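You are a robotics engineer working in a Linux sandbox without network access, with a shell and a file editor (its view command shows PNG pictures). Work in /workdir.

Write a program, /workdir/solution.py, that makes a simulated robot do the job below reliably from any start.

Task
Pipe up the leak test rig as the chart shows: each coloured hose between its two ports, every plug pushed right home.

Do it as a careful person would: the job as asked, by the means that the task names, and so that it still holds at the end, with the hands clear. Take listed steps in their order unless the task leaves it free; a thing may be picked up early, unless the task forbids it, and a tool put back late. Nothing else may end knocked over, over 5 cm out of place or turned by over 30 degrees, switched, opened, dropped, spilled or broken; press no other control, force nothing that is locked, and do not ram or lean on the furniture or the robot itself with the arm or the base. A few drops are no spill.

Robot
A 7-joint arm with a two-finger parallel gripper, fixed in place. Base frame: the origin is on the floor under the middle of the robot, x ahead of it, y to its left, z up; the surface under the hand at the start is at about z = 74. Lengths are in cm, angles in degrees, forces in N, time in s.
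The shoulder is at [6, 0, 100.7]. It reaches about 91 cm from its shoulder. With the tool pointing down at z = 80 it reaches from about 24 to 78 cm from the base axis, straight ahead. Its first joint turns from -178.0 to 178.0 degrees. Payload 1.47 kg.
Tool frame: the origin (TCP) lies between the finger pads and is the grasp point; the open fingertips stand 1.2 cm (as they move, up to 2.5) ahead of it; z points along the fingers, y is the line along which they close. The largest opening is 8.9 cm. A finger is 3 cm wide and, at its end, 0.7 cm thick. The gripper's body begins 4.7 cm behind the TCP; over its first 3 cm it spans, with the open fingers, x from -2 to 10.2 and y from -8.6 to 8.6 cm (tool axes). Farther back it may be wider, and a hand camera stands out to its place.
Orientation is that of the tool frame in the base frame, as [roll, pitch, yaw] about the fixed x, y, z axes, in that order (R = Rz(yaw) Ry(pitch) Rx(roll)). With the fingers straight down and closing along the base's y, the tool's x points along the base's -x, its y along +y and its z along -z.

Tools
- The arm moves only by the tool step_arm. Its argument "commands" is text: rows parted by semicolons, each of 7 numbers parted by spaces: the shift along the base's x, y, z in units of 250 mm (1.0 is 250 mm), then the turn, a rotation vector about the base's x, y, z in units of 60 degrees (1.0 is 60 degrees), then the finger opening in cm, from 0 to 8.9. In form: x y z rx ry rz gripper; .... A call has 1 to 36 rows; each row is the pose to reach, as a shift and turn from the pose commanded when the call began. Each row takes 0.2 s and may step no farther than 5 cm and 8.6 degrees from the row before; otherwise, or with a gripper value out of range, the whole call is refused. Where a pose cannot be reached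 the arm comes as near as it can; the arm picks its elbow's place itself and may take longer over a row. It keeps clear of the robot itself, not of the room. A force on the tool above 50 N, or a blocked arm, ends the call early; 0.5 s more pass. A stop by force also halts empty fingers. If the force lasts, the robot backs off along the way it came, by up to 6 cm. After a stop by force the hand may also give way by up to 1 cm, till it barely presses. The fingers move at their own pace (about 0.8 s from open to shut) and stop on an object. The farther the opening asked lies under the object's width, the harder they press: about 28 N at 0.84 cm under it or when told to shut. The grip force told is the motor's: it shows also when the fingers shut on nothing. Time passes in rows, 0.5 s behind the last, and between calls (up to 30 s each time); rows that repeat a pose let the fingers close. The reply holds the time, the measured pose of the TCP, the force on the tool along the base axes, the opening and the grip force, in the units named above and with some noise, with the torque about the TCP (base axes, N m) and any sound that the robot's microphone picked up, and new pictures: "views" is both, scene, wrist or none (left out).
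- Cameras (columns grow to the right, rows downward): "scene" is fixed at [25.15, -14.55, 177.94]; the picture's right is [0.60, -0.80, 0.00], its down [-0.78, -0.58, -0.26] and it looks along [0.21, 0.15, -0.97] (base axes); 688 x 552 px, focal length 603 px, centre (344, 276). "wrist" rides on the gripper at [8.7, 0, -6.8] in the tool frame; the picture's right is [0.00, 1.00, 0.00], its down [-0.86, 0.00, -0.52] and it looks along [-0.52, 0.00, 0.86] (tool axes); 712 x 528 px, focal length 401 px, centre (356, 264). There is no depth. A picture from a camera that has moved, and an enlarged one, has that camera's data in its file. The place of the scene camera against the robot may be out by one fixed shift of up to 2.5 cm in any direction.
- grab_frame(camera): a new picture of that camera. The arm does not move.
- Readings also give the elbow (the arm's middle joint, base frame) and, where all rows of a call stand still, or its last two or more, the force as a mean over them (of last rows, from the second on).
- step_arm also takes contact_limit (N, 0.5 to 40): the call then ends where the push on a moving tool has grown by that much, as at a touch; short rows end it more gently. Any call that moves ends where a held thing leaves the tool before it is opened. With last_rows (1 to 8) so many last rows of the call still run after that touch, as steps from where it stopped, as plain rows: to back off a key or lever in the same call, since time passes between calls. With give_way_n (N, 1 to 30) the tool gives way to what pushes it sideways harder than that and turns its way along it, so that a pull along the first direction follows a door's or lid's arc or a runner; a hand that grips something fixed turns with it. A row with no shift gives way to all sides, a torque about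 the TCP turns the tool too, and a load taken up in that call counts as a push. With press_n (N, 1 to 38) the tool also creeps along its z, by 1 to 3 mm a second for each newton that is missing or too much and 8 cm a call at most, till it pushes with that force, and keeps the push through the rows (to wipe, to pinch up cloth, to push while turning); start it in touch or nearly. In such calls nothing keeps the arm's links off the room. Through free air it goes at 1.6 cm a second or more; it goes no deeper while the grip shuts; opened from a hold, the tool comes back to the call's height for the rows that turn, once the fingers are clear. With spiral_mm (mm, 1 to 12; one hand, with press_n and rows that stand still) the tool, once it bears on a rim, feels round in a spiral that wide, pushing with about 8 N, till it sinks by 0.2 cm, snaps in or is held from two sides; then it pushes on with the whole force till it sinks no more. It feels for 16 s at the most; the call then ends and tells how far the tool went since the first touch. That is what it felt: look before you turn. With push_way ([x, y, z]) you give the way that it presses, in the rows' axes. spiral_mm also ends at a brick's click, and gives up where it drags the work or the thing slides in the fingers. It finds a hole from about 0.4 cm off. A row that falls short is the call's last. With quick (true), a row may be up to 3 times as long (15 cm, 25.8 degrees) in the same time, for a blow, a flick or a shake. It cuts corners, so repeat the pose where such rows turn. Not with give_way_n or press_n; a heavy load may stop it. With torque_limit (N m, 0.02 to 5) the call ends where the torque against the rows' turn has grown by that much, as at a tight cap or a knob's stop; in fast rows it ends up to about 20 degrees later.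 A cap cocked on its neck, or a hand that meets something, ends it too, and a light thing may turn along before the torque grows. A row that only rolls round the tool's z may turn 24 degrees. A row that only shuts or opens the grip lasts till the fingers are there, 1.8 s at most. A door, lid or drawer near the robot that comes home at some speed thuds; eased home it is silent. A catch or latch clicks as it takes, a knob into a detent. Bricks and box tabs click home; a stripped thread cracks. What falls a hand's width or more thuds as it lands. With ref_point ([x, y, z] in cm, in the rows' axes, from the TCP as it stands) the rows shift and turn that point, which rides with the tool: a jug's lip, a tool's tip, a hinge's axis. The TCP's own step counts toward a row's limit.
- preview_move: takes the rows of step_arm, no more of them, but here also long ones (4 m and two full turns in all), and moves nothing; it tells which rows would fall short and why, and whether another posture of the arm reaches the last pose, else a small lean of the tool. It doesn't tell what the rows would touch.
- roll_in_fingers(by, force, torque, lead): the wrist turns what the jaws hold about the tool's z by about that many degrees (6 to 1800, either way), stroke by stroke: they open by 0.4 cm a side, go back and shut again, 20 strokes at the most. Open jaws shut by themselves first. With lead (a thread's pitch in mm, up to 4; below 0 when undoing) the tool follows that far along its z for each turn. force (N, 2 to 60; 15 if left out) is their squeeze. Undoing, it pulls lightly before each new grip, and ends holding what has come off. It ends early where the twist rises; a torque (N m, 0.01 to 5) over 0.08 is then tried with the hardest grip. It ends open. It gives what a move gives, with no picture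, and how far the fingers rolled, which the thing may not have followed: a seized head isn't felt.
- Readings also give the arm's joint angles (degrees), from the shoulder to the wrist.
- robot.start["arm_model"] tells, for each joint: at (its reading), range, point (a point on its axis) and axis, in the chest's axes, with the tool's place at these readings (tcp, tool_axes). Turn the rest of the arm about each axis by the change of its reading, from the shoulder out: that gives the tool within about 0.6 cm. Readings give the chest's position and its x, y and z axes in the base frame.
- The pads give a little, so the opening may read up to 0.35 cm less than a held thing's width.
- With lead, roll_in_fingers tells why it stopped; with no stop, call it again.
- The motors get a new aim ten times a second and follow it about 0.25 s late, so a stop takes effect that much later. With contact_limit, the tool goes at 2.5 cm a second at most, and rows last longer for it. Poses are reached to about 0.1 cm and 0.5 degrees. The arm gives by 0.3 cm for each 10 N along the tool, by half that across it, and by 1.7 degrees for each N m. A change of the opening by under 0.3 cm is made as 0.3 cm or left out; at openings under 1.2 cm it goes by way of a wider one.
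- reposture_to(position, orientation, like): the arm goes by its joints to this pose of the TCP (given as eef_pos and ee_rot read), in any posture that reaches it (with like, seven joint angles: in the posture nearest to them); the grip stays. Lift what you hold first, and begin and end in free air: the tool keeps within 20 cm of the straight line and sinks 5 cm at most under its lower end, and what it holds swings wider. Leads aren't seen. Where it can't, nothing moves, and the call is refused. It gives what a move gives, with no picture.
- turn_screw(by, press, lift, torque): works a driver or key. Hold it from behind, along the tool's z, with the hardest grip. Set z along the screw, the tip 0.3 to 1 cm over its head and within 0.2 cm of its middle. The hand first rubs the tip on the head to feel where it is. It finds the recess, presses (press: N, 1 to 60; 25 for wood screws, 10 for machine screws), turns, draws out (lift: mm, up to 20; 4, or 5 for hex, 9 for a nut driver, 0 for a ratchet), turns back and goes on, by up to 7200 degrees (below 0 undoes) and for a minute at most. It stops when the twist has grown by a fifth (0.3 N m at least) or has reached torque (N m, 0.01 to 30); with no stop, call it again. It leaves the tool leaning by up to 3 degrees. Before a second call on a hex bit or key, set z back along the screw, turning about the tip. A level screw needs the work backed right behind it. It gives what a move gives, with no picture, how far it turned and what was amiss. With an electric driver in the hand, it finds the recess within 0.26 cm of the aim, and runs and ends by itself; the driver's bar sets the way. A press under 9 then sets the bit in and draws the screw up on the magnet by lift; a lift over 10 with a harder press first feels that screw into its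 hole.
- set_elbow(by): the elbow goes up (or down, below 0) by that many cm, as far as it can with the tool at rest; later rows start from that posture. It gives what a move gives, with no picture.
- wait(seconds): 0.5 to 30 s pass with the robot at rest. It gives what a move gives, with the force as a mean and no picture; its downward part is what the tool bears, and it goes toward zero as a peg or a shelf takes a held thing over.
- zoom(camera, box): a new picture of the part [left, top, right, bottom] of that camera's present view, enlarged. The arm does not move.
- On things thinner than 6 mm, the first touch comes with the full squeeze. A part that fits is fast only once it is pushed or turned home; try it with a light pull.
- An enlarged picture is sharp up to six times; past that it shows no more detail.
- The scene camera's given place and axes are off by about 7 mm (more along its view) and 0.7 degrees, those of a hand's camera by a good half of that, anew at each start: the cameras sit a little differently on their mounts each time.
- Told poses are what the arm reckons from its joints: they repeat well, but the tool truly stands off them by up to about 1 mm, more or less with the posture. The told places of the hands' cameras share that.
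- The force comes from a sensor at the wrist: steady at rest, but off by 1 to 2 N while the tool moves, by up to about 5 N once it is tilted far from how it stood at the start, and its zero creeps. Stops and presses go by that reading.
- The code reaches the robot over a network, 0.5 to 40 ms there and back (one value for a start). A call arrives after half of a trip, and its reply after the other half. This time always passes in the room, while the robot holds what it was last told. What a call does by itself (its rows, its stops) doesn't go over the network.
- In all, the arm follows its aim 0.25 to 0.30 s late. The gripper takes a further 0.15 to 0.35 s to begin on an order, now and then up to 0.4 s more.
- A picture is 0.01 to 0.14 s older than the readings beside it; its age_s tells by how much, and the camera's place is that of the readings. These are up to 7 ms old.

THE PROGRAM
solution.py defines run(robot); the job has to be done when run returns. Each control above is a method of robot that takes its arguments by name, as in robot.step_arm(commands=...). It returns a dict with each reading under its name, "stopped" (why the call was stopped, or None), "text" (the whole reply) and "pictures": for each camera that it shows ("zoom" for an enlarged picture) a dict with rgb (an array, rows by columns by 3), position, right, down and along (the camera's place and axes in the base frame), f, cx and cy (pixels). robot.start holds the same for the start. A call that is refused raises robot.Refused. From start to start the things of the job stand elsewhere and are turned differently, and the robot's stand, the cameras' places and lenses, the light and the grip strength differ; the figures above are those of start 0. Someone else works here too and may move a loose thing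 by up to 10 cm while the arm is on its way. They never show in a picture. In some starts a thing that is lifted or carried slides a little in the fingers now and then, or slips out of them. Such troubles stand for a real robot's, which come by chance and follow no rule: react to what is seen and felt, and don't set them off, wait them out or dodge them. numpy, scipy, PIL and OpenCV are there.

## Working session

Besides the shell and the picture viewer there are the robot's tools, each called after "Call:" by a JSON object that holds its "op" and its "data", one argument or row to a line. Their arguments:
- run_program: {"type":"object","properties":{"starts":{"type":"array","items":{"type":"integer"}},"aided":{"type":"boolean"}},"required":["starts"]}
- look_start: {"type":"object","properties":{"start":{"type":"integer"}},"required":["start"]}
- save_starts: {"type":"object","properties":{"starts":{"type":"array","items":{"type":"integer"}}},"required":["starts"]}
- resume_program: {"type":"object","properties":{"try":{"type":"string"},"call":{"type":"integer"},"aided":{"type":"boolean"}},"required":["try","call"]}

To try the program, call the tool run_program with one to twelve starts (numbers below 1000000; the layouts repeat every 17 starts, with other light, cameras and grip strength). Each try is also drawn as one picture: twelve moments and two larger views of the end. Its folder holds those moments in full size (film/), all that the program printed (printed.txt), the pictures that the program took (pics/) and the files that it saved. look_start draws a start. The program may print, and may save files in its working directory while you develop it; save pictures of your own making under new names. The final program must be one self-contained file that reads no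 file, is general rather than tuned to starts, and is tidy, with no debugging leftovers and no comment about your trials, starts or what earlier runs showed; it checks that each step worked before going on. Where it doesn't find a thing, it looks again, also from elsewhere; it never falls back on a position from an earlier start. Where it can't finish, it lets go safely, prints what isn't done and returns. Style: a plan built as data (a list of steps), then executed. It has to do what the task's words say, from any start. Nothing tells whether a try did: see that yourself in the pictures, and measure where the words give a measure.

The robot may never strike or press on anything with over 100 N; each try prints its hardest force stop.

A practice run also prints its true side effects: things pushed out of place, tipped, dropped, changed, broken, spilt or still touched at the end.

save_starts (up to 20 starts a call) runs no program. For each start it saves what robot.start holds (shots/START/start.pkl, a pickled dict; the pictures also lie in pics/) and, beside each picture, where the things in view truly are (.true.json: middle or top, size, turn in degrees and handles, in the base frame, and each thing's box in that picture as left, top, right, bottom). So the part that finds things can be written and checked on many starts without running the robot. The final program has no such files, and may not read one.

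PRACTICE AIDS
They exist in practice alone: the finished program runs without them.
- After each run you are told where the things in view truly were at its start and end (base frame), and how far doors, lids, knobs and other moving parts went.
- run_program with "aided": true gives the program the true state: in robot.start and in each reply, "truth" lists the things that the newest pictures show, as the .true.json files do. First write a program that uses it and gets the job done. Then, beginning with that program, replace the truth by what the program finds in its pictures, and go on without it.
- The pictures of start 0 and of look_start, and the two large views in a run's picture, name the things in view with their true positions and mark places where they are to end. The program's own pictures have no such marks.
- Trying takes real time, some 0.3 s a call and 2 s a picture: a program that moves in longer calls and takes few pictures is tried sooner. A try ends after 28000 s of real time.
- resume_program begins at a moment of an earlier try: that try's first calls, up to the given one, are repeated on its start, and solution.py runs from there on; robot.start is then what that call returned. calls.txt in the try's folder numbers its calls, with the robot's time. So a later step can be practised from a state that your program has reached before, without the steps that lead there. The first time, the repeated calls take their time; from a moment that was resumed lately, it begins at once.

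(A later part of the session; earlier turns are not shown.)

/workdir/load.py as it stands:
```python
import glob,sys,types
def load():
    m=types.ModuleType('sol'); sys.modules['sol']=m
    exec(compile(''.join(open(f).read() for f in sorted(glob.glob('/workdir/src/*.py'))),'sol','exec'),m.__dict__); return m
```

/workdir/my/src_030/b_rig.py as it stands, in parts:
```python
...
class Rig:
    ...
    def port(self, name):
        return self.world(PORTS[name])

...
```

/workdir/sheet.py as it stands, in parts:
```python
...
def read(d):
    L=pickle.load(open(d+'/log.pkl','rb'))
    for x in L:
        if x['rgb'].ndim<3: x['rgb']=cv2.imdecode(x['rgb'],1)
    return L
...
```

```bash
cd /workdir; cat src/*.py > solution.py; cp solution.py my/solution_032.py; rm -rf my/src_032; cp -r src my/src_032; python -c "import ast;ast.parse(open('solution.py').read())"; python -m pyflakes solution.py 2>&1 | head; awk 'length>120' solution.py | wc -l; grep -n "open(\|pickle\|import " solution.py
```

```text
python3.13: No module named pyflakes
0
2:import itertools
3:from collections import Counter
5:import cv2
6:import numpy as np
7:from scipy import ndimage
8:from scipy.optimize import least_squares
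9:from scipy.spatial import cKDTree
10:from scipy.spatial.transform import Rotation, Slerp
```

Call:
{"op": "run_program", "data": {
  "starts": [112,113,114,115,116,117,118,119,120,121,125,127]
}}

```text
start 112: the program ran to its end; ended at 884 s after 696 calls; force stops 1, the hardest at 50 N; side effects: none; picture: runs/032_start112/film.png
truly, at the start (base frame, cm): blue air hose middle [20.9, 42.9, 74.8]; blue hose plug middle [14.0, 34.9, 74.7], turned -34.0 degrees; blue hose plug middle [17.5, 32.6, 74.7], turned -34.0 degrees; red air hose middle [43.9, 24.9, 77.8]; red hose plug middle [39.7, 17.1, 74.8], turned -35.0 degrees; red hose plug middle [43.4, 15.0, 74.7], turned -32.0 degrees; yellow air hose middle [6.4, 65.2, 74.3]; yellow hose plug middle [-0.8, 57.2, 74.7], turned -31.0 degrees; yellow hose plug middle [2.8, 55.1, 74.7], turned -31.0 degrees; green air hose middle [19.9, 47.1, 74.3]; green hose plug middle [10.2, 42.7, 74.7], turned -55.0 degrees; green hose plug middle [12.5, 39.2, 74.7], turned -55.0 degrees; white air hose middle [79.6, 15.0, 74.3]; white hose plug middle [68.9, 15.7, 74.7], turned -83.0 degrees; white hose plug middle [69.4, 11.5, 74.7], turned -83.0 degrees
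truly, at the end (base frame, cm): blue air hose middle [34.2, 49.3, 80.5]; blue hose plug middle [37.3, 48.3, 79.6], turned -167.0 degrees; blue hose plug middle [27.7, 45.5, 79.2], turned -131.0 degrees; red air hose middle [35.2, 44.4, 86.4]; red hose plug middle [40.8, 44.7, 79.6], turned -101.0 degrees; red hose plug middle [36.1, 35.6, 79.2], turned 174.0 degrees; yellow air hose middle [37.7, 43.4, 88.8]; yellow hose plug middle [31.2, 40.5, 79.2], turned -73.0 degrees; yellow hose plug middle [44.3, 41.2, 79.6], turned 60.0 degrees; green air hose middle [51.1, 33.6, 81.9]; green hose plug middle [48.0, 23.7, 79.2], turned -105.0 degrees; green hose plug middle [47.9, 37.7, 79.6], turned -107.0 degrees; white air hose middle [51.3, 27.8, 86.3]; white hose plug middle [44.8, 26.9, 79.2], turned -115.0 degrees; white hose plug middle [51.4, 34.1, 79.6], turned 55.0 degrees
connect blue IN: the hand was stopped at the port
connect blue IN: the plug is no longer where it was seen
connect blue IN: something is under the fingers
connect blue IN: the arm cannot get there
connect red OPEN: the fingers did not shut on the plug alone
connect yellow B: the plug is no longer where it was seen
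All five hoses are piped up.

start 113: the program ran to its end; ended at 1071 s after 800 calls; force stops 0; side effects: none; picture: runs/032_start113/film.png
truly, at the start (base frame, cm): blue air hose middle [26.5, 64.3, 74.4]; blue hose plug middle [16.3, 60.7, 74.8], turned -60.0 degrees; blue hose plug middle [18.5, 57.0, 74.7], turned -59.0 degrees; red air hose middle [59.5, 26.9, 74.3]; red hose plug middle [50.4, 21.3, 74.7], turned -47.0 degrees; red hose plug middle [53.2, 18.2, 74.7], turned -47.0 degrees; yellow air hose middle [6.7, 56.3, 74.3]; yellow hose plug middle [-3.8, 57.1, 74.7], turned -79.0 degrees; yellow hose plug middle [-3.7, 52.3, 74.7], turned -81.0 degrees; green air hose middle [13.5, 57.1, 74.5]; green hose plug middle [4.6, 51.0, 74.8], turned -45.0 degrees; green hose plug middle [7.2, 48.4, 74.7], turned -47.0 degrees; white air hose middle [75.8, 15.3, 74.3]; white hose plug middle [65.1, 15.8, 74.7], turned -81.0 degrees; white hose plug middle [65.7, 11.6, 74.7], turned -81.0 degrees
truly, at the end (base frame, cm): blue air hose middle [31.6, 47.3, 81.3]; blue hose plug middle [33.7, 51.8, 79.6], turned 147.0 degrees; blue hose plug middle [24.1, 49.0, 79.2], turned -148.0 degrees; red air hose middle [37.7, 43.0, 88.5]; red hose plug middle [37.3, 48.3, 79.6], turned -40.0 degrees; red hose plug middle [32.6, 39.1, 79.2], turned 22.0 degrees; yellow air hose middle [33.2, 42.3, 88.8]; yellow hose plug middle [40.8, 44.7, 79.6], turned 176.0 degrees; yellow hose plug middle [27.7, 44.1, 79.2], turned 38.0 degrees; green air hose middle [49.2, 35.5, 85.2]; green hose plug middle [44.5, 27.2, 79.2], turned -139.0 degrees; green hose plug middle [44.3, 41.2, 79.6], turned -144.0 degrees; white air hose middle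 [43.1, 34.8, 89.4]; white hose plug middle [47.9, 37.7, 79.6], turned 123.0 degrees; white hose plug middle [41.3, 30.4, 79.2], turned 151.0 degrees
connect green C: the fingers did not shut on the plug alone
connect white FILL: the plug does not lie fit for a grasp
connect white D: something is under the fingers
connect white D: no loose white plug was found
All five hoses are piped up.

start 114: the program ran to its end; ended at 781 s after 555 calls; force stops 0; side effects: none; picture: runs/032_start114/film.png
truly, at the start (base frame, cm): blue air hose middle [29.4, 46.0, 74.3]; blue hose plug middle [22.6, 38.8, 74.7], turned -48.0 degrees; blue hose plug middle [25.5, 35.7, 74.7], turned -48.0 degrees; red air hose middle [56.7, 26.4, 77.5]; red hose plug middle [48.6, 20.8, 74.7], turned -43.0 degrees; red hose plug middle [51.7, 17.9, 74.8], turned -43.0 degrees; yellow air hose middle [17.0, 63.4, 74.3]; yellow hose plug middle [8.2, 57.1, 74.7], turned -43.0 degrees; yellow hose plug middle [11.3, 54.2, 74.7], turned -43.0 degrees; green air hose middle [23.8, 56.6, 74.3]; green hose plug middle [19.4, 46.8, 74.7], turned -13.0 degrees; green hose plug middle [23.5, 45.9, 74.7], turned -13.0 degrees; white air hose middle [76.4, 23.4, 74.3]; white hose plug middle [72.3, 13.5, 74.7], turned -12.0 degrees; white hose plug middle [76.4, 12.7, 74.7], turned -12.0 degrees
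truly, at the end (base frame, cm): blue air hose middle [43.2, 55.5, 85.4]; blue hose plug middle [38.3, 49.0, 79.2], turned -133.0 degrees; blue hose plug middle [47.9, 51.8, 79.6], turned -132.0 degrees; red air hose middle [49.9, 48.6, 84.3]; red hose plug middle [51.4, 48.3, 79.6], turned 106.0 degrees; red hose plug middle [46.7, 39.1, 79.2], turned 56.0 degrees; yellow air hose middle [47.8, 44.1, 89.0]; yellow hose plug middle [55.0, 44.8, 79.6], turned 37.0 degrees; yellow hose plug middle [41.8, 44.0, 79.2], turned -25.0 degrees; green air hose middle [54.3, 36.0, 84.4]; green hose plug middle [58.6, 27.3, 79.2], turned -127.0 degrees; green hose plug middle [58.5, 41.2, 79.6], turned 16.0 degrees; white air hose middle [63.2, 32.6, 85.1]; white hose plug middle [55.5, 30.4, 79.2], turned -114.0 degrees; white hose plug middle [62.0, 37.7, 79.6], turned 36.0 degrees
connect blue IN: something is under the fingers
connect red A: the fingers did not shut on the plug alone
All five hoses are piped up.

start 115: the program ran to its end; ended at 803 s after 631 calls; force stops 0; side effects: none; picture: runs/032_start115/film.png
truly, at the start (base frame, cm): blue air hose middle [28.2, 54.1, 74.3]; blue hose plug middle [19.0, 51.2, 74.7], turned -80.0 degrees; blue hose plug middle [19.8, 47.0, 74.7], turned -80.0 degrees; red air hose middle [67.2, 22.5, 74.5]; red hose plug middle [56.2, 22.0, 74.7], turned -77.0 degrees; red hose plug middle [57.9, 17.4, 74.8], turned -74.0 degrees; yellow air hose middle [17.1, 58.3, 74.7]; yellow hose plug middle [7.7, 53.0, 74.7], turned -47.0 degrees; yellow hose plug middle [10.5, 49.9, 74.7], turned -47.0 degrees; green air hose middle [20.2, 70.3, 74.3]; green hose plug middle [14.7, 61.0, 74.7], turned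 -19.0 degrees; green hose plug middle [18.7, 59.6, 74.7], turned -19.0 degrees; white air hose middle [58.1, 18.1, 74.3]; white hose plug middle [47.4, 17.0, 74.7], turned -74.0 degrees; white hose plug middle [48.7, 13.1, 74.7], turned -73.0 degrees
truly, at the end (base frame, cm): blue air hose middle [34.8, 55.4, 84.9]; blue hose plug middle [31.2, 49.0, 79.2], turned -123.0 degrees; blue hose plug middle [40.8, 51.8, 79.6], turned 29.0 degrees; red air hose middle [39.8, 45.5, 88.9]; red hose plug middle [44.3, 48.3, 79.6], turned 113.0 degrees; red hose plug middle [39.7, 39.1, 79.2], turned 38.0 degrees; yellow air hose middle [41.5, 41.0, 85.6]; yellow hose plug middle [34.7, 44.0, 79.2], turned -84.0 degrees; yellow hose plug middle [47.9, 44.8, 79.6], turned 72.0 degrees; green air hose middle [48.0, 36.0, 81.4]; green hose plug middle [51.4, 41.2, 79.6], turned -1.0 degrees; green hose plug middle [51.5, 27.2, 79.2], turned 45.0 degrees; white air hose middle [50.4, 36.3, 88.6]; white hose plug middle [48.4, 30.4, 79.2], turned -109.0 degrees; white hose plug middle [54.9, 37.7, 79.6], turned -54.0 degrees
All five hoses are piped up.

start 116: the program ran to its end; ended at 652 s after 487 calls; force stops 0; side effects: none; picture: runs/032_start116/film.png
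truly, at the start (base frame, cm): blue air hose middle [24.3, 40.8, 74.3]; blue hose plug middle [14.7, 35.8, 74.7], turned -51.0 degrees; blue hose plug middle [17.4, 32.6, 74.7], turned -51.0 degrees; red air hose middle [57.1, 8.1, 74.5]; red hose plug middle [46.5, 7.1, 74.7], turned -75.0 degrees; red hose plug middle [47.5, 3.3, 74.7], turned -75.0 degrees; yellow air hose middle [16.8, 50.2, 74.3]; yellow hose plug middle [6.2, 48.5, 74.7], turned -70.0 degrees; yellow hose plug middle [7.4, 45.2, 74.7], turned -74.0 degrees; green air hose middle [26.9, 48.9, 74.6]; green hose plug middle [16.8, 45.7, 74.7], turned 103.0 degrees; green hose plug middle [18.5, 43.6, 74.9], turned 133.0 degrees; white air hose middle [64.0, 10.2, 74.4]; white hose plug middle [57.1, 2.3, 74.8], turned -29.0 degrees; white hose plug middle [58.9, 0.9, 74.7], turned -41.0 degrees
truly, at the end (base frame, cm): blue air hose middle [39.1, 40.0, 88.8]; blue hose plug middle [44.3, 41.2, 79.6], turned -39.0 degrees; blue hose plug middle [34.7, 38.4, 79.2], turned 47.0 degrees; red air hose middle [42.2, 33.6, 88.1]; red hose plug middle [43.2, 28.5, 79.2], turned -121.0 degrees; red hose plug middle [47.9, 37.7, 79.6], turned 118.0 degrees; yellow air hose middle [44.8, 29.9, 85.3]; yellow hose plug middle [38.2, 33.4, 79.2], turned -76.0 degrees; yellow hose plug middle [51.4, 34.1, 79.6], turned 40.0 degrees; green air hose middle [51.2, 24.2, 88.0]; green hose plug middle [55.1, 16.6, 79.2], turned 75.0 degrees; green hose plug middle [55.0, 30.6, 79.6], turned 80.0 degrees; white air hose middle [51.6, 23.0, 87.9]; white hose plug middle [51.9, 19.8, 79.2], turned -124.0 degrees; white hose plug middle [58.5, 27.1, 79.6], turned 85.0 degrees
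connect blue IN: something is under the fingers
All five hoses are piped up.

start 117: the program ran to its end; ended at 956 s after 819 calls; force stops 0; side effects: none; picture: runs/032_start117/film.png
truly, at the start (base frame, cm): blue air hose middle [30.2, 42.1, 74.3]; blue hose plug middle [26.3, 32.6, 74.7], turned -20.0 degrees; blue hose plug middle [30.2, 31.1, 74.7], turned -20.0 degrees; red air hose middle [76.7, 20.0, 74.4]; red hose plug middle [66.3, 15.8, 74.8], turned -60.0 degrees; red hose plug middle [70.1, 11.8, 74.7], turned -54.0 degrees; yellow air hose middle [25.6, 72.7, 74.3]; yellow hose plug middle [19.5, 63.8, 74.7], turned -23.0 degrees; yellow hose plug middle [23.3, 62.2, 74.7], turned -23.0 degrees; green air hose middle [22.8, 53.8, 74.3]; green hose plug middle [17.0, 44.7, 74.7], turned -20.0 degrees; green hose plug middle [20.9, 43.3, 74.7], turned -20.0 degrees; white air hose middle [66.8, 16.0, 74.3]; white hose plug middle [60.5, 7.2, 74.7], turned -24.0 degrees; white hose plug middle [64.4, 5.6, 74.7], turned -28.0 degrees
truly, at the end (base frame, cm): blue air hose middle [39.9, 47.2, 84.5]; blue hose plug middle [38.3, 41.9, 79.2], turned -146.0 degrees; blue hose plug middle [47.9, 44.7, 79.6], turned -71.0 degrees; red air hose middle [50.4, 35.6, 88.7]; red hose plug middle [46.8, 32.0, 79.2], turned -109.0 degrees; red hose plug middle [51.4, 41.2, 79.6], turned 95.0 degrees; yellow air hose middle [48.3, 39.4, 89.2]; yellow hose plug middle [41.8, 37.0, 79.2], turned -80.0 degrees; yellow hose plug middle [55.0, 37.7, 79.6], turned 22.0 degrees; green air hose middle [54.4, 28.5, 85.3]; green hose plug middle [58.6, 20.2, 79.2], turned -104.0 degrees; green hose plug middle [58.5, 34.1, 79.6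], turned 16.0 degrees; white air hose middle [57.5, 29.0, 89.0]; white hose plug middle [55.4, 23.3, 79.2], turned -114.0 degrees; white hose plug middle [62.0, 30.6, 79.6], turned 24.0 degrees
connect blue IN: the plug does not find the bore
All five hoses are piped up.

start 118: the program ran to its end; ended at 796 s after 632 calls; force stops 0; side effects: none; picture: runs/032_start118/film.png
truly, at the start (base frame, cm): blue air hose middle [29.5, 51.5, 74.3]; blue hose plug middle [22.4, 43.3, 74.7], turned -30.0 degrees; blue hose plug middle [26.1, 41.3, 74.7], turned -30.0 degrees; red air hose middle [71.8, 30.3, 74.3]; red hose plug middle [64.2, 22.7, 74.7], turned -34.0 degrees; red hose plug middle [67.6, 20.5, 74.8], turned -35.0 degrees; yellow air hose middle [20.8, 58.0, 74.3]; yellow hose plug middle [13.6, 51.1, 74.7], turned -50.0 degrees; yellow hose plug middle [16.3, 47.9, 74.7], turned -50.0 degrees; green air hose middle [28.2, 61.0, 74.3]; green hose plug middle [21.1, 53.0, 74.7], turned -30.0 degrees; green hose plug middle [24.7, 50.9, 74.7], turned -30.0 degrees; white air hose middle [70.4, 17.0, 74.3]; white hose plug middle [59.7, 16.5, 74.7], turned -77.0 degrees; white hose plug middle [60.7, 12.5, 74.7], turned -76.0 degrees
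truly, at the end (base frame, cm): blue air hose middle [47.7, 51.9, 82.1]; blue hose plug middle [38.3, 49.0, 79.2], turned -124.0 degrees; blue hose plug middle [47.9, 51.8, 79.6], turned -153.0 degrees; red air hose middle [44.5, 42.1, 84.2]; red hose plug middle [46.8, 39.1, 79.2], turned -109.0 degrees; red hose plug middle [51.4, 48.3, 79.6], turned 79.0 degrees; yellow air hose middle [47.2, 40.3, 83.5]; yellow hose plug middle [41.8, 44.0, 79.2], turned -80.0 degrees; yellow hose plug middle [54.9, 44.7, 79.6], turned 81.0 degrees; green air hose middle [54.2, 35.3, 85.3]; green hose plug middle [58.6, 27.2, 79.2], turned -113.0 degrees; green hose plug middle [58.5, 41.2, 79.6], turned 28.0 degrees; white air hose middle [58.6, 33.0, 89.3]; white hose plug middle [62.0, 37.7, 79.6], turned 68.0 degrees; white hose plug middle [55.4, 30.4, 79.2], turned -122.0 degrees
All five hoses are piped up.

start 119: the program ran to its end; ended at 845 s after 591 calls; force stops 0; side effects: none; picture: runs/032_start119/film.png
truly, at the start (base frame, cm): blue air hose middle [39.6, 20.5, 74.5]; blue hose plug middle [30.5, 18.1, 74.7], turned -86.0 degrees; blue hose plug middle [30.8, 13.9, 74.7], turned -86.0 degrees; red air hose middle [41.1, -21.4, 74.3]; red hose plug middle [30.4, -19.5, 74.7], turned -64.0 degrees; red hose plug middle [32.2, -23.2, 74.7], turned -64.0 degrees; yellow air hose middle [44.0, 37.6, 74.3]; yellow hose plug middle [34.8, 43.2, 74.7], turned -110.0 degrees; yellow hose plug middle [33.4, 39.2, 74.7], turned -110.0 degrees; green air hose middle [51.8, 21.7, 74.3]; green hose plug middle [41.1, 22.8, 74.8], turned -85.0 degrees; green hose plug middle [41.5, 18.6, 74.8], turned -85.0 degrees; white air hose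 middle [43.6, -37.8, 74.3]; white hose plug middle [34.4, -32.3, 74.7], turned -109.0 degrees; white hose plug middle [33.0, -36.3, 74.7], turned -109.0 degrees
truly, at the end (base frame, cm): blue air hose middle [52.5, 14.9, 86.2]; blue hose plug middle [46.7, 12.6, 79.2], turned -178.0 degrees; blue hose plug middle [55.5, 7.8, 79.6], turned -39.0 degrees; red air hose middle [49.5, 6.5, 84.4]; red hose plug middle [45.7, -0.4, 79.2], turned -162.0 degrees; red hose plug middle [55.5, 2.8, 79.6], turned 51.0 degrees; yellow air hose middle [52.5, 4.4, 88.7]; yellow hose plug middle [45.7, 6.6, 79.2], turned -121.0 degrees; yellow hose plug middle [55.5, -2.2, 79.6], turned 9.0 degrees; green air hose middle [47.5, -7.5, 82.6]; green hose plug middle [45.7, -17.2, 79.2], turned -18.0 degrees; green hose plug middle [55.5, -7.2, 79.6], turned 53.0 degrees; white air hose middle [47.4, -8.1, 84.9]; white hose plug middle [45.7, -12.7, 79.2], turned -159.0 degrees; white hose plug middle [55.5, -12.2, 79.6], turned 50.0 degrees
connect blue IN: something is under the fingers
connect green SENSE: the plug does not lie fit for a grasp
connect green SENSE: something is under the fingers
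connect white D: the arm cannot get there
All five hoses are piped up.

start 120: the program ran to its end; ended at 641 s after 466 calls; force stops 0; side effects: none; picture: runs/032_start120/film.png
truly, at the start (base frame, cm): blue air hose middle [40.4, 7.5, 74.3]; blue hose plug middle [30.3, 9.1, 74.7], turned -98.0 degrees; blue hose plug middle [29.7, 5.0, 74.7], turned -98.0 degrees; red air hose middle [40.6, -31.1, 74.3]; red hose plug middle [31.3, -26.9, 74.7], turned -64.0 degrees; red hose plug middle [33.1, -30.6, 74.7], turned -64.0 degrees; yellow air hose middle [53.9, 28.6, 74.3]; yellow hose plug middle [44.0, 32.9, 74.7], turned -102.0 degrees; yellow hose plug middle [43.1, 28.8, 74.7], turned -102.0 degrees; green air hose middle [47.9, 15.2, 74.3]; green hose plug middle [39.1, 21.4, 74.7], turned -114.0 degrees; green hose plug middle [37.4, 17.6, 74.7], turned -114.0 degrees; white air hose middle [48.0, -47.2, 74.3]; white hose plug middle [38.0, -43.3, 74.7], turned -100.0 degrees; white hose plug middle [37.3, -47.4, 74.7], turned -100.0 degrees
truly, at the end (base frame, cm): blue air hose middle [51.6, 1.2, 88.8]; blue hose plug middle [55.5, -2.2, 79.6], turned -98.0 degrees; blue hose plug middle [46.7, 2.6, 79.2], turned 11.0 degrees; red air hose middle [51.0, -4.5, 81.8]; red hose plug middle [45.7, -10.4, 79.2], turned -151.0 degrees; red hose plug middle [55.5, -7.2, 79.6], turned 5.0 degrees; yellow air hose middle [52.3, -5.6, 87.8]; yellow hose plug middle [55.5, -12.2, 79.6], turned -66.0 degrees; yellow hose plug middle [45.7, -3.4, 79.2], turned 1.0 degrees; green air hose middle [54.8, -22.9, 81.8]; green hose plug middle [55.5, -17.2, 79.6], turned -87.0 degrees; green hose plug middle [45.7, -27.2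, 79.2], turned -2.0 degrees; white air hose middle [51.5, -18.7, 88.0]; white hose plug middle [45.7, -22.7, 79.2], turned -159.0 degrees; white hose plug middle [55.5, -22.2, 79.6], turned -12.0 degrees
All five hoses are piped up.

start 121: the program ran to its end; ended at 704 s after 534 calls; force stops 0; side effects: none; picture: runs/032_start121/film.png
truly, at the start (base frame, cm): blue air hose middle [31.1, 44.1, 74.4]; blue hose plug middle [28.1, 38.9, 74.7], turned -70.0 degrees; blue hose plug middle [29.5, 34.9, 74.7], turned -70.0 degrees; red air hose middle [57.9, 20.0, 74.3]; red hose plug middle [48.2, 14.7, 74.7], turned -36.0 degrees; red hose plug middle [51.6, 12.2, 74.7], turned -36.0 degrees; yellow air hose middle [16.2, 62.6, 74.5]; yellow hose plug middle [6.9, 57.3, 74.7], turned -50.0 degrees; yellow hose plug middle [8.8, 55.0, 74.7], turned -54.0 degrees; green air hose middle [21.7, 56.7, 74.3]; green hose plug middle [17.2, 46.8, 74.7], turned -15.0 degrees; green hose plug middle [21.3, 46.1, 74.7], turned -14.0 degrees; white air hose middle [79.0, 28.9, 74.3]; white hose plug middle [74.2, 19.3, 74.7], turned -16.0 degrees; white hose plug middle [78.2, 18.2, 74.7], turned -16.0 degrees
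truly, at the end (base frame, cm): blue air hose middle [43.0, 46.1, 81.4]; blue hose plug middle [47.9, 51.8, 79.6], turned 57.0 degrees; blue hose plug middle [38.2, 49.0, 79.2], turned 43.0 degrees; red air hose middle [44.9, 46.3, 84.1]; red hose plug middle [51.4, 48.3, 79.6], turned 22.0 degrees; red hose plug middle [46.7, 39.1, 79.2], turned 13.0 degrees; yellow air hose middle [48.7, 46.2, 89.1]; yellow hose plug middle [41.8, 44.0, 79.2], turned -95.0 degrees; yellow hose plug middle [54.9, 44.7, 79.6], turned 0.0 degrees; green air hose middle [54.1, 35.7, 85.3]; green hose plug middle [58.6, 27.3, 79.2], turned -102.0 degrees; green hose plug middle [58.5, 41.2, 79.6], turned 29.0 degrees; white air hose middle [56.8, 37.0, 88.2]; white hose plug middle [55.4, 30.4, 79.2], turned -116.0 degrees; white hose plug middle [62.0, 37.7, 79.6], turned 37.0 degrees
connect red A: something is under the fingers
connect green SENSE: the plug slipped out
All five hoses are piped up.

start 125: the program ran to its end; ended at 756 s after 542 calls; force stops 0; side effects: none; picture: runs/032_start125/film.png
truly, at the start (base frame, cm): blue air hose middle [40.9, 14.4, 74.3]; blue hose plug middle [30.2, 15.9, 74.7], turned -87.0 degrees; blue hose plug middle [30.4, 11.7, 74.7], turned -87.0 degrees; red air hose middle [39.0, -30.6, 74.3]; red hose plug middle [28.9, -26.9, 74.7], turned -98.0 degrees; red hose plug middle [28.2, -31.1, 74.7], turned -98.0 degrees; yellow air hose middle [37.8, 22.4, 74.3]; yellow hose plug middle [27.3, 25.0, 74.7], turned -92.0 degrees; yellow hose plug middle [27.2, 20.8, 74.7], turned -92.0 degrees; green air hose middle [50.3, 27.3, 74.3]; green hose plug middle [39.9, 30.2, 74.7], turned -95.0 degrees;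 green hose plug middle [39.6, 26.0, 74.7], turned -95.0 degrees; white air hose middle [47.1, -39.5, 74.3]; white hose plug middle [37.3, -43.9, 74.7], turned -54.0 degrees; white hose plug middle [39.8, -47.3, 74.7], turned -54.0 degrees
truly, at the end (base frame, cm): blue air hose middle [49.2, 7.9, 86.9]; blue hose plug middle [50.5, 2.8, 79.7], turned 48.0 degrees; blue hose plug middle [41.7, 7.6, 79.4], turned 25.0 degrees; red air hose middle [50.2, -5.8, 82.7]; red hose plug middle [50.5, -2.2, 79.6], turned -45.0 degrees; red hose plug middle [40.7, -5.4, 79.2], turned -1.0 degrees; yellow air hose middle [42.5, -6.4, 84.4]; yellow hose plug middle [50.5, -7.2, 79.6], turned -138.0 degrees; yellow hose plug middle [40.7, 1.6, 79.4], turned -10.0 degrees; green air hose middle [44.3, -13.4, 85.1]; green hose plug middle [40.7, -22.2, 79.2], turned -153.0 degrees; green hose plug middle [50.5, -12.2, 79.6], turned -34.0 degrees; white air hose middle [46.2, -13.7, 88.1]; white hose plug middle [40.7, -17.7, 79.2], turned -152.0 degrees; white hose plug middle [50.5, -17.2, 79.6], turned -9.0 degrees
connect white D: the arm cannot get there
All five hoses are piped up.

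start 127: the program ran to its end; ended at 868 s after 687 calls; force stops 0; side effects: none; picture: runs/032_start127/film.png
truly, at the start (base frame, cm): blue air hose middle [29.9, 65.6, 75.2]; blue hose plug middle [26.0, 60.4, 74.7], turned -41.0 degrees; blue hose plug middle [29.2, 57.6, 74.7], turned -41.0 degrees; red air hose middle [68.2, 30.3, 75.0]; red hose plug middle [60.1, 24.5, 74.9], turned 116.0 degrees; red hose plug middle [61.2, 22.2, 74.7], turned 144.0 degrees; yellow air hose middle [22.5, 72.5, 74.5]; yellow hose plug middle [11.8, 69.8, 74.8], turned -65.0 degrees; yellow hose plug middle [14.6, 65.5, 75.2], turned -63.0 degrees; green air hose middle [18.0, 68.2, 74.5]; green hose plug middle [14.0, 58.7, 74.7], turned -11.0 degrees; green hose plug middle [17.2, 57.3, 74.7], turned -12.0 degrees; white air hose middle [66.7, 23.0, 74.9]; white hose plug middle [66.1, 12.4, 74.8], turned 8.0 degrees; white hose plug middle [69.5, 12.7, 74.8], turned 4.0 degrees
truly, at the end (base frame, cm): blue air hose middle [33.7, 47.9, 83.3]; blue hose plug middle [31.2, 49.0, 79.2], turned -44.0 degrees; blue hose plug middle [40.8, 51.8, 79.6], turned 26.0 degrees; red air hose middle [44.9, 43.0, 88.5]; red hose plug middle [44.4, 48.3, 79.6], turned -99.0 degrees; red hose plug middle [39.7, 39.1, 79.2], turned 34.0 degrees; yellow air hose middle [45.4, 45.4, 82.0]; yellow hose plug middle [34.7, 44.0, 79.2], turned -129.0 degrees; yellow hose plug middle [47.9, 44.7, 79.6], turned -171.0 degrees; green air hose middle [51.0, 36.0, 80.8]; green hose plug middle [51.4, 41.2, 79.6], turned -121.0 degrees; green hose plug middle [51.6, 27.3, 79.2], turned -142.0 degrees; white air hose middle [50.7, 35.8, 89.1]; white hose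 plug middle [48.4, 30.4, 79.2], turned -109.0 degrees; white hose plug middle [55.0, 37.7, 79.6], turned 2.0 degrees
connect blue IN: the plug slipped out
connect blue IN: something is under the fingers
connect blue IN: the fingers did not shut on the plug alone
connect blue IN: the plug is no longer where it was seen
All five hoses are piped up.
```

View /workdir/runs/032_start125/film.png

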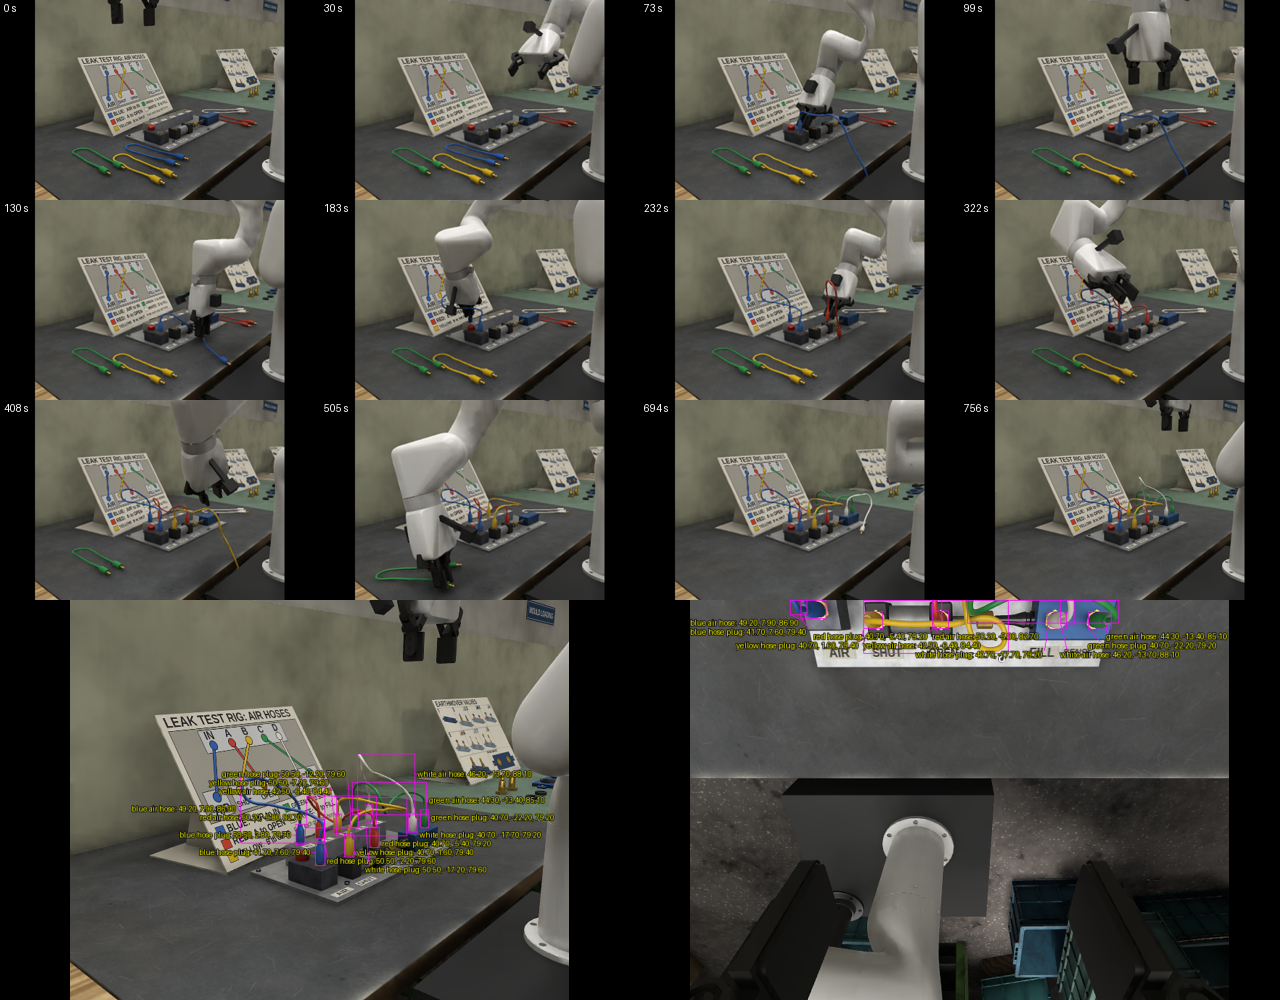

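```bash
cd /workdir; ls runs/032_start125 runs/032_start125/film; ls runs/032_start125/pics | wc -l; cat runs/032_start125/printed.txt; head -5 runs/032_start125/calls.txt | cut -c1-300; grep -n -i "snap\|pop\|heard" runs/032_start125/calls.txt | cut -c1-200 | head -40; cat psheet.py
```

```text
runs/032_start125:
calls.txt
film
film.png
pics
printed.txt
solution.py

runs/032_start125/film:
00_0s.png
01_30s.png
02_73s.png
03_99s.png
04_130s.png
05_183s.png
06_232s.png
07_322s.png
08_408s.png
09_505s.png
10_694s.png
11_756s.png
178
connect white D: the arm cannot get there
All five hoses are piped up.
1 2.2 s reposture_to
2 2.2 s grab_frame
3 4.2 s reposture_to
4 4.3 s grab_frame
5 10.5 s reposture_to
"""contact sheet of an unaided run's pictures: run, from call, to call, cols, width"""
import sys,glob,cv2,numpy as np,os
run,a,b,cols,w=sys.argv[1],int(sys.argv[2]),int(sys.argv[3]),int(sys.argv[4]),int(sys.argv[5])
every=int(sys.argv[6]) if len(sys.argv)>6 else 1
clock={int(l.split()[0]):l.split()[1] for l in open(run+'/calls.txt') if l[0].isdigit()}
fs=sorted((int(os.path.basename(f).split('_')[0]),f) for f in glob.glob(run+'/pics/*.png'))
fs=[(n,f) for n,f in fs if a<=n<=b][::every]
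ims=[]
for n,f in fs:
    im=cv2.resize(cv2.imread(f),(w,w*3//4),interpolation=cv2.INTER_AREA)
    cv2.putText(im,f'{n} {clock.get(n,"")}s',(3,14),0,0.5,(0,255,255),1); ims.append(im)
while len(ims)%cols: ims.append(np.zeros_like(ims[0]))
cv2.imwrite('my/sheet.png',np.vstack([np.hstack(ims[i:i+cols]) for i in range(0,len(ims),cols)])); print(len(fs))
```

```bash
cd /workdir; cat spy.py; ls runs/031_start8 runs/026_start0
```

```text
"""dev harness: logs every call and the job's steps, with the truth where there is one"""
import time,pickle,numpy as np,traceback,cv2
class Watchdog(BaseException): pass
SKIP=('stopped','text','clock','eef_pos','ee_rot','wrist_force','moment','opening','grip_force','joint angles','elbow','chest position','chest axes','pictures','truth',"joints allow a turn about the tool's z of",'mean force','stops so far')
class Spy:
    def __init__(s,robot,calls,secs):
        s._r=robot; s._n=calls; s._t0=time.time(); s._t=s._t0+secs; s.start=robot.start; s.Refused=robot.Refused
        s.f=open('trace.txt','w'); s.k=0; s.truth={}; s.log=[]; s.tag=''; s.last=robot.start
    def note(s,*a): print(*a,file=s.f,flush=True)
    def __getattr__(s,k):
        f=getattr(s._r,k)
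        def g(**kw):
            s._n-=1
            if s._n<0 or time.time()>s._t: raise Watchdog('watchdog')
            try: r=f(**kw)
            except s.Refused as e:
                s.note('   REFUSED',k,str(e)[:200]); raise
            s.k+=1
            if r.get('pictures'):
                if r.get('truth'):
                    for n in {t['name'] for t in r['truth']}: s.truth[n]=[t for t in r['truth'] if t['name']==n]
                for key,pic in r['pictures'].items():
                    d=dict(pic); d['rgb']=cv2.imencode('.png',d['rgb'])[1]
                    d.update(tag=f"{s.k} {s.tag}",cam=kw.get('camera'),key=key,truth=r.get('truth'),eef=s.last['eef_pos'],rot=s.last['ee_rot'],opening=s.last['opening']); s.log.append(d)
                s.note(f'   {s.k} pic#{len(s.log)-1}',k,kw.get('camera'))
            else:
                s.last=r
                opt={a:b for a,b in kw.items() if a not in('commands','position','orientation','like')}
                s.note(f'   {s.k}',k[:6],kw.get('commands','').count(';')+1,opt or '',r['clock'],r['eef_pos'],np.round(r['ee_rot']).astype(int).tolist(),'F',r['wrist_force'],'M',r['moment'],'op',r['opening'],'q',np.round(r['joint angles']).astype(int).tolist(),r['stopped'] or '',{a:b for a,b in r.items() if a not in SKIP} or '')
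                if 'press_n' in kw: s.note('      TEXT',r['text'].replace('\n',' | ')[-420:])
            return r
        return g
def fmt(v,n=2): return '['+' '.join(f'{x:.{n}f}' for x in v)+']'
def go(S,robot,calls=700,secs=1500,scene=True,plan=None,setup=None):
    spy=Spy(robot,calls,secs); J=S.Job; state={}
    def terr(job,plug):
        tt=spy.truth.get(plug.colour+' hose plug') or []
        if not tt: return ''
        t=min(tt,key=lambda t:np.linalg.norm(t['centre']-plug.middle))
        return f"err{fmt(plug.middle-t['centre'])} yaw{S.wrap(S.azimuth(plug.axis)-t['yaw']+90):.0f} tilt{np.degrees(np.arccos(abs(plug.axis[2]))):.0f}/{t['tilt']}"
    def desc(job,p): return f"{p.colour} {fmt(job.rig.local(p.middle),1)} az{S.wrap(S.azimuth(p.axis)-job.rig.right):.0f} dip{-np.degrees(np.arcsin(p.axis[2])):.0f} s{p.score:.2f} {terr(job,p)}"
    def shot(job,point,k=2.2):
        if not scene: return
        c=robot.start['pictures']['scene']; d=np.asarray(point)-c['position']; z=d@c['along']
        u,v=c['cx']+c['f']*(d@c['right'])/z,c['cy']+c['f']*(d@c['down'])/z; h,w=c['rgb'].shape[:2]
        k=max(1,z/c['f']*w/(110/k)); a,b=w/2/k,h/2/k; u=np.clip(u,a,w-a); v=np.clip(v,b,h-b)
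        spy.zoom(camera='scene',box=[int(u-a),int(v-b),int(u+a),int(v+b)])
    def wrap(name,before=None,after=None):
        if not hasattr(J,name): return
        f=getattr(J,name)
        def g(job,*a,**kw):
            state['job']=job; old=spy.tag; spy.tag=name
            spy.note('>',name,*[x for x in a if isinstance(x,(str,int,float,type(None)))],before(job,*a) if before else '')
            try: r=f(job,*a,**kw)
            except S.Trouble as e:
                spy.note('!',name,e)
                if name in('pick','push_home','bring','set_down','lay_free_end','unplug','locate','haul_in','regrip','take_hose','trail_out'): spy.tag='FAIL '+name; shot(job,job.arm.p,3)
                raise
            finally: spy.tag=old
            if after: spy.tag='/'+name; spy.note('<',name,after(job,r,*a) or ''); spy.tag=old
            return r
        setattr(J,name,g)
    def world_held(job): return S.Plug(job.held.colour,job.arm.p+job.arm.R@job.held.middle,job.arm.R@job.held.axis,job.held.score)
    def held(job): return f"held {fmt(job.held.middle)} ang{job.held_angle():.1f} y{job.held.axis[1]:.3f} s{job.held.score:.2f}"
    def after_survey(job,r):
        pickle.dump((job.rig.origin,job.rig.right,job.arm.mount),open('rig.pkl','wb'))
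        return f"{fmt(job.rig.origin)} {job.rig.right:.1f} order {[c for c,_,_ in job.order]} mount{fmt(job.arm.mount[:3])}{fmt(np.degrees(job.arm.mount[3:]))}\n"+'\n'.join('    '+desc(job,p) for c in job.hints.values() for p in c)
    wrap('survey',None,after_survey); wrap('connect',None,lambda job,r,*a: shot(job,job.rig.world((0,-10,3)),1.6))
    wrap('locate',None,lambda job,r,*a:' | '.join(desc(job,p) for p in r[0]))
    wrap('pick',lambda job,g,*a:f"angle{g.angle} roll{g.roll} skew{g.skew} op{g.opening} sh{g.shift} cost{g.cost:.1f} {fmt(job.rig.local(g.plug.middle),1)}",lambda job,r,*a:held(job))
    wrap('measure_hold',lambda job,*a:state.update(prior=world_held(job)) or held(job),lambda job,r,*a:held(job)+' '+terr(job,world_held(job))+' prior '+terr(job,state['prior']))
    wrap('bring',None,lambda job,r,*a:(shot(job,job.arm.p,2.2),f'lean {a[2]}')[1])
    wrap('regrip',None,lambda job,r,*a:(shot(job,job.arm.p,3) if not r else 0,f'{r} w{job.width}')[1])
    wrap('set_down',None,lambda job,r,*a:f'{fmt(job.rig.local(r.middle),0)} az{S.wrap(S.azimuth(r.axis)-job.rig.right):.0f}')
    wrap('haul_in',None,lambda job,r,*a:(shot(job,job.arm.p,2.2),'')[1])
    wrap('take_hose',None,lambda job,r,*a:(shot(job,job.arm.p,2.2),f'{r} w{job.width}')[1])
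    wrap('trail_out',None,lambda job,r,*a:(shot(job,job.arm.p,1.8),'')[1]); wrap('haul_out')
    hg=S.hose_grasp
    def hgrasp(st,near,pics,room,*a):
        g=hg(st,near,pics,room,*a); spy.note('  hose',len(pics),len(st),g and f'{fmt(room.rig.local(g.plug.middle),1)} a{g.angle} r{g.roll} o{g.opening} c{g.cost:.1f}'); return g
    S.hose_grasp=hgrasp
    ss=S.Grasp.sidestep
    def side(g,room):
        r=ss(g,room)
        if spy.tag=='pick': spy.note('  side',r and round(np.linalg.norm(r.p-g.p),1))
        return r
    S.Grasp.sidestep=side
    for n in('push_home','recover','let_go','inspect','stand_clear','unplug','check_ports','fetch'): wrap(n)
    wrap('lay_free_end',None,lambda job,r,c,*a:(shot(job,job.arm.p,2.2),'')[1])
    def kk(job,*a): state.update(k=spy.k); return ''
    wrap('enter',kk,lambda job,r,m,*a:f"sunk {job.sunk(m):.2f}{'S'*job.has_snapped()} n{spy.k-state['k']}")
    wrap('seat',kk,lambda job,r,m,*a:f"{job.sunk(m):.2f} w{job.width} F{job.arm.force[2]:.0f} n{spy.k-state['k']}")
    fp=S.follow_plug
    def follow(p,pic):
        r=fp(p,pic); spy.note(f'  f{np.linalg.norm(r.at(-.9)-p.at(-.9)):.1f}/{r.score:.2f}'); return r
    S.follow_plug=follow
    sl=S.standing_lift
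    def lift(pics,colour,mouth):
        r=sl(pics,colour,mouth); tt=spy.truth.get(colour+' hose plug') or []
        t=min(tt,key=lambda t:np.linalg.norm(t['centre']-mouth),default=None)
        spy.note('  lift',colour,fmt(r),t and (fmt(t['centre']-mouth-[0,0,.9]),t['tilt'])); return r
    S.standing_lift=lift
    if plan: mp=S.make_plan; S.make_plan=lambda order: plan(mp(order))
    if setup: setup(S,spy)
    try: S.run(spy)
    except Watchdog: print('WATCHDOG')
    except Exception: print(traceback.format_exc()[-900:])
    pickle.dump(spy.log,open('log.pkl','wb'))
    job=state.get('job')
    print('filled',job and job.room and len(job.room.filled),job and job.proud,'clock',spy.last['clock'],'calls',spy.k,'real',round(time.time()-spy._t0))
runs/026_start0:
calls.txt
film
film.png
log.pkl
pics
printed.txt
rig.pkl
solution.py
trace.txt

runs/031_start8:
calls.txt
film
film.png
log.pkl
pics
printed.txt
rig.pkl
solution.py
trace.txt
```

```bash
cd /workdir; awk '{print $1,$2,$4}' runs/032_start125/calls.txt | awk '{ if ($3!=p) {printf "%s@%s %s; ", $1,$2,$3}; p=$3 }' | cut -c1-7000; ls runs | cut -d_ -f1 | uniq -c | tr '\n' ' '
```

```text
1@2.2 reposture_to; 2@2.2 grab_frame; 3@4.2 reposture_to; 4@4.3 grab_frame; 5@10.5 reposture_to; 6@10.5 grab_frame; 7@12.9 reposture_to; 8@13.0 grab_frame; 9@15.0 reposture_to; 12@18.6 grab_frame; 13@23.2 reposture_to; 14@23.2 grab_frame; 15@29.7 reposture_to; 16@29.7 grab_frame; 17@32.0 reposture_to; 18@32.0 grab_frame; 19@36.6 reposture_to; 20@38.0 step_arm; 22@39.0 grab_frame; 23@40.1 step_arm; 24@40.1 grab_frame; 25@42.0 step_arm; 28@45.0 zoom; 29@53.2 step_arm; 33@65.1 zoom; 34@67.3 step_arm; 56@89.7 reposture_to; 57@89.8 grab_frame; 58@92.4 reposture_to; 59@92.4 grab_frame; 60@99.3 reposture_to; 61@99.3 grab_frame; 62@101.3 reposture_to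; 64@103.3 grab_frame; 65@107.1 reposture_to; 67@111.0 grab_frame; 68@112.6 reposture_to; 69@112.7 grab_frame; 70@116.2 reposture_to; 71@117.8 step_arm; 76@122.5 grab_frame; 77@124.1 step_arm; 79@128.5 reposture_to; 80@129.7 step_arm; 84@136.4 reposture_to; 85@136.5 grab_frame; 86@138.2 reposture_to; 88@140.1 grab_frame; 89@143.0 reposture_to; 92@147.7 step_arm; 94@148.9 grab_frame; 95@150.0 step_arm; 96@150.1 grab_frame; 97@151.9 step_arm; 100@154.8 zoom; 101@156.8 step_arm; 103@162.5 zoom; 104@164.6 step_arm; 132@193.0 reposture_to; 134@194.3 grab_frame; 135@196.1 reposture_to; 136@196.1 grab_frame; 137@204.4 reposture_to; 138@206.2 step_arm; 140@207.8 grab_frame; 141@208.8 step_arm; 142@208.9 grab_frame; 143@210.7 step_arm; 146@213.4 zoom; 147@220.6 step_arm; 150@228.1 zoom; 151@230.2 step_arm; 179@257.2 reposture_to; 180@257.2 grab_frame; 181@259.8 reposture_to; 183@261.6 grab_frame; 184@264.6 reposture_to; 185@264.7 grab_frame; 186@267.3 reposture_to; 187@267.3 grab_frame; 188@269.7 reposture_to; 189@271.3 step_arm; 191@273.7 grab_frame; 192@274.7 step_arm; 193@274.8 grab_frame; 194@276.6 step_arm; 197@279.5 zoom; 198@281.1 step_arm; 200@284.9 zoom; 201@286.8 step_arm; 224@310.0 reposture_to; 225@310.1 grab_frame; 226@311.9 reposture_to; 227@311.9 grab_frame; 228@319.9 reposture_to; 229@321.6 step_arm; 231@323.2 grab_frame; 232@324.2 step_arm; 233@324.3 grab_frame; 234@326.1 step_arm; 237@329.1 zoom; 238@337.2 step_arm; 242@350.6 zoom; 243@352.7 step_arm; 265@376.0 reposture_to; 266@376.0 grab_frame; 267@378.0 reposture_to; 269@379.8 grab_frame; 270@387.1 reposture_to; 271@387.1 grab_frame; 272@390.6 reposture_to; 273@390.6 grab_frame; 274@397.5 reposture_to; 275@397.5 grab_frame; 276@400.7 reposture_to; 277@400.7 grab_frame; 278@405.1 reposture_to; 279@406.7 step_arm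; 284@411.4 grab_frame; 285@413.0 step_arm; 287@418.4 reposture_to; 288@419.5 step_arm; 292@427.5 reposture_to; 293@427.5 grab_frame; 294@430.1 reposture_to; 295@430.1 grab_frame; 296@433.8 reposture_to; 297@435.4 step_arm; 299@437.0 grab_frame; 300@438.1 step_arm; 301@438.1 grab_frame; 302@439.9 step_arm; 305@442.9 zoom; 306@444.6 step_arm; 309@454.4 zoom; 310@456.2 step_arm; 338@483.1 reposture_to; 340@484.6 grab_frame; 341@486.6 reposture_to; 342@486.6 grab_frame; 343@494.0 reposture_to; 344@495.6 step_arm; 346@496.6 grab_frame; 347@497.7 step_arm; 348@497.7 grab_frame; 349@499.5 step_arm; 356@509.4 zoom; 357@510.7 step_arm; 360@513.6 zoom; 361@521.7 step_arm; 365@531.0 zoom; 366@533.0 step_arm; 392@561.1 reposture_to; 393@561.1 grab_frame; 394@562.3 reposture_to; 396@563.9 grab_frame; 397@570.7 reposture_to; 398@572.5 step_arm; 400@573.9 grab_frame; 401@574.9 step_arm; 402@575.0 grab_frame; 403@576.8 step_arm; 406@579.5 zoom; 407@582.0 step_arm; 409@587.0 zoom; 410@589.0 step_arm; 435@614.2 reposture_to; 437@616.6 grab_frame; 438@619.2 reposture_to; 439@619.2 grab_frame; 440@624.2 reposture_to; 442@629.3 step_arm; 444@630.5 grab_frame; 445@631.6 step_arm; 446@631.6 grab_frame; 447@633.5 step_arm; 450@636.3 zoom; 451@644.4 step_arm; 455@656.5 zoom; 456@658.6 step_arm; 484@685.2 reposture_to; 485@685.2 grab_frame; 486@687.9 reposture_to; 487@687.9 grab_frame; 488@690.6 reposture_to; 492@698.1 grab_frame; 493@700.9 reposture_to; 494@700.9 grab_frame; 495@704.0 reposture_to; 498@709.9 step_arm; 500@710.9 grab_frame; 501@712.0 step_arm; 502@712.0 grab_frame; 503@714.0 step_arm; 506@716.9 zoom; 507@719.0 step_arm; 509@725.2 zoom; 510@727.1 step_arm; 532@749.4 reposture_to; 533@749.5 grab_frame; 534@753.6 reposture_to; 535@753.7 grab_frame; 536@755.8 reposture_to; 
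      1 002       1 003       1 004       1 005       1 006       1 007       9 009       4 010       4 011       4 012       1 013       4 014       1 015       1 016       1 017       4 018       4 019       4 020       1 021       1 022       1 023       4 024       8 025       4 026       4 027       1 028       8 029      12 030      12 031      12 032 
```

```bash
cd /workdir; cat > t37.py <<'E'
import sys,glob,pickle,numpy as np,os
from collections import defaultdict
from load import load; S=load()
for run in sorted(glob.glob('runs/02[5-9]_*')+glob.glob('runs/031_*')):
    if not os.path.exists(run+'/log.pkl') or not os.path.exists(run+'/rig.pkl'): continue
    log=pickle.load(open(run+'/log.pkl','rb')); o,r,_=pickle.load(open(run+'/rig.pkl','rb')); rig=S.Rig(o,r)
    ser=defaultdict(list)
    for d in log:
        for t in d['truth'] or []:
            if t['name'].endswith('hose plug'):
                for p in S.PORTS:
                    m=rig.port(p); c=np.array(t['centre'])
                    if np.linalg.norm((c-m)[:2])<0.4 and abs(c[2]-m[2]-0.9)<0.8:
                        z=round(c[2]-74-S.PORTS[p][2]-0.9,2)
                        if not ser[p] or abs(ser[p][-1][0]-z)>0.025: ser[p].append((z,d['tag']))
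    print(run[5:],' | '.join(p+' '+' '.join(f'{z:.2f}' + (f'({tag})' if z>0.04 else '') for z,tag in v) for p,v in ser.items() if v and max(z for z,_ in v)>0.04), len(ser))
E
PYTHONPATH=.:$PYTHONPATH python t37.py
```

```text
025_start0  9
025_start10  10
025_start15  10
025_start16  10
025_start3  10
025_start4  10
025_start6 SHUT 0.00 0.10(597 FAIL put_down) 0.00 0.40(762 FAIL push_home) 5
025_start8 D 0.20(316 FAIL push_home) -0.00 9
026_start0 SHUT 0.00 0.60(505 check_ports) 0.70(624 /connect) 0.00 | FILL 0.00 0.20(1038 FAIL put_down) 0.10(1096 measure_hold) 0.00 9
026_start15  10
026_start6  10
026_start8 IN 0.50(998 FAIL push_home) 10
027_start0  10
027_start1  10
027_start6  9
027_start8  9
029_start11  10
029_start13  10
029_start14  10
029_start18 SENSE 0.00 0.10(840 locate) 10
029_start2 C 0.10(465 /connect) 10
029_start5  10
029_start6  10
029_start8  10
031_start0  2
031_start1  2
031_start11  2
031_start13  2
031_start14  2
031_start15  2
031_start16  2
031_start2  2
031_start3  2
031_start5  2
031_start6  2
031_start8  2
```

```bash
cd /workdir; cat > my/peek.py <<'E'
def run(robot):
    r=robot.grab_frame(camera='scene')
    for t in r.get('truth') or []:
        if t['name'].endswith('plug') and t['centre'][2]>78: print(t['name'],t['centre'],t['tilt'])
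E
cp my/peek.py solution.py
```

```text
(no output)
```

Call:
{"op": "resume_program", "data": {
  "try": "032_start125",
  "call": 57,
  "aided": true
}}

```text
start 125: the program ran to its end; ended at 90 s after 1 calls; force stops 0; side effects: none; picture: runs/033_start125/film.png
truly, at the start (base frame, cm): blue air hose middle [40.9, 14.4, 74.3]; blue hose plug middle [30.2, 15.9, 74.7], turned -87.0 degrees; blue hose plug middle [30.4, 11.7, 74.7], turned -87.0 degrees; red air hose middle [39.0, -30.6, 74.3]; red hose plug middle [28.9, -26.9, 74.7], turned -98.0 degrees; red hose plug middle [28.2, -31.1, 74.7], turned -98.0 degrees; yellow air hose middle [37.8, 22.4, 74.3]; yellow hose plug middle [27.3, 25.0, 74.7], turned -92.0 degrees; yellow hose plug middle [27.2, 20.8, 74.7], turned -92.0 degrees; green air hose middle [50.3, 27.3, 74.3]; green hose plug middle [39.9, 30.2, 74.7], turned -95.0 degrees; green hose plug middle [39.6, 26.0, 74.7], turned -95.0 degrees; white air hose middle [47.1, -39.5, 74.3]; white hose plug middle [37.3, -43.9, 74.7], turned -54.0 degrees; white hose plug middle [39.8, -47.3, 74.7], turned -54.0 degrees
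truly, at the end (base frame, cm): blue air hose middle [34.3, 10.0, 80.1]; blue hose plug middle [31.5, -1.5, 74.8], turned -17.0 degrees; blue hose plug middle [41.6, 7.6, 79.9], turned 8.0 degrees; red air hose middle [39.0, -30.6, 74.3]; red hose plug middle [28.9, -26.9, 74.7], turned -98.0 degrees; red hose plug middle [28.2, -31.1, 74.7], turned -98.0 degrees; yellow air hose middle [37.8, 22.4, 74.3]; yellow hose plug middle [27.3, 25.0, 74.7], turned -92.0 degrees; yellow hose plug middle [27.2, 20.8, 74.7], turned -92.0 degrees; green air hose middle [50.3, 27.3, 74.3]; green hose plug middle [39.9, 30.2, 74.7], turned -95.0 degrees; green hose plug middle [39.6, 26.0, 74.7], turned -95.0 degrees; white air hose middle [47.1, -39.5, 74.3]; white hose plug middle [37.3, -43.9, 74.7], turned -54.0 degrees; white hose plug middle [39.8, -47.3, 74.7], turned -54.0 degrees
blue hose plug [41.6, 7.6, 79.9] 3
```

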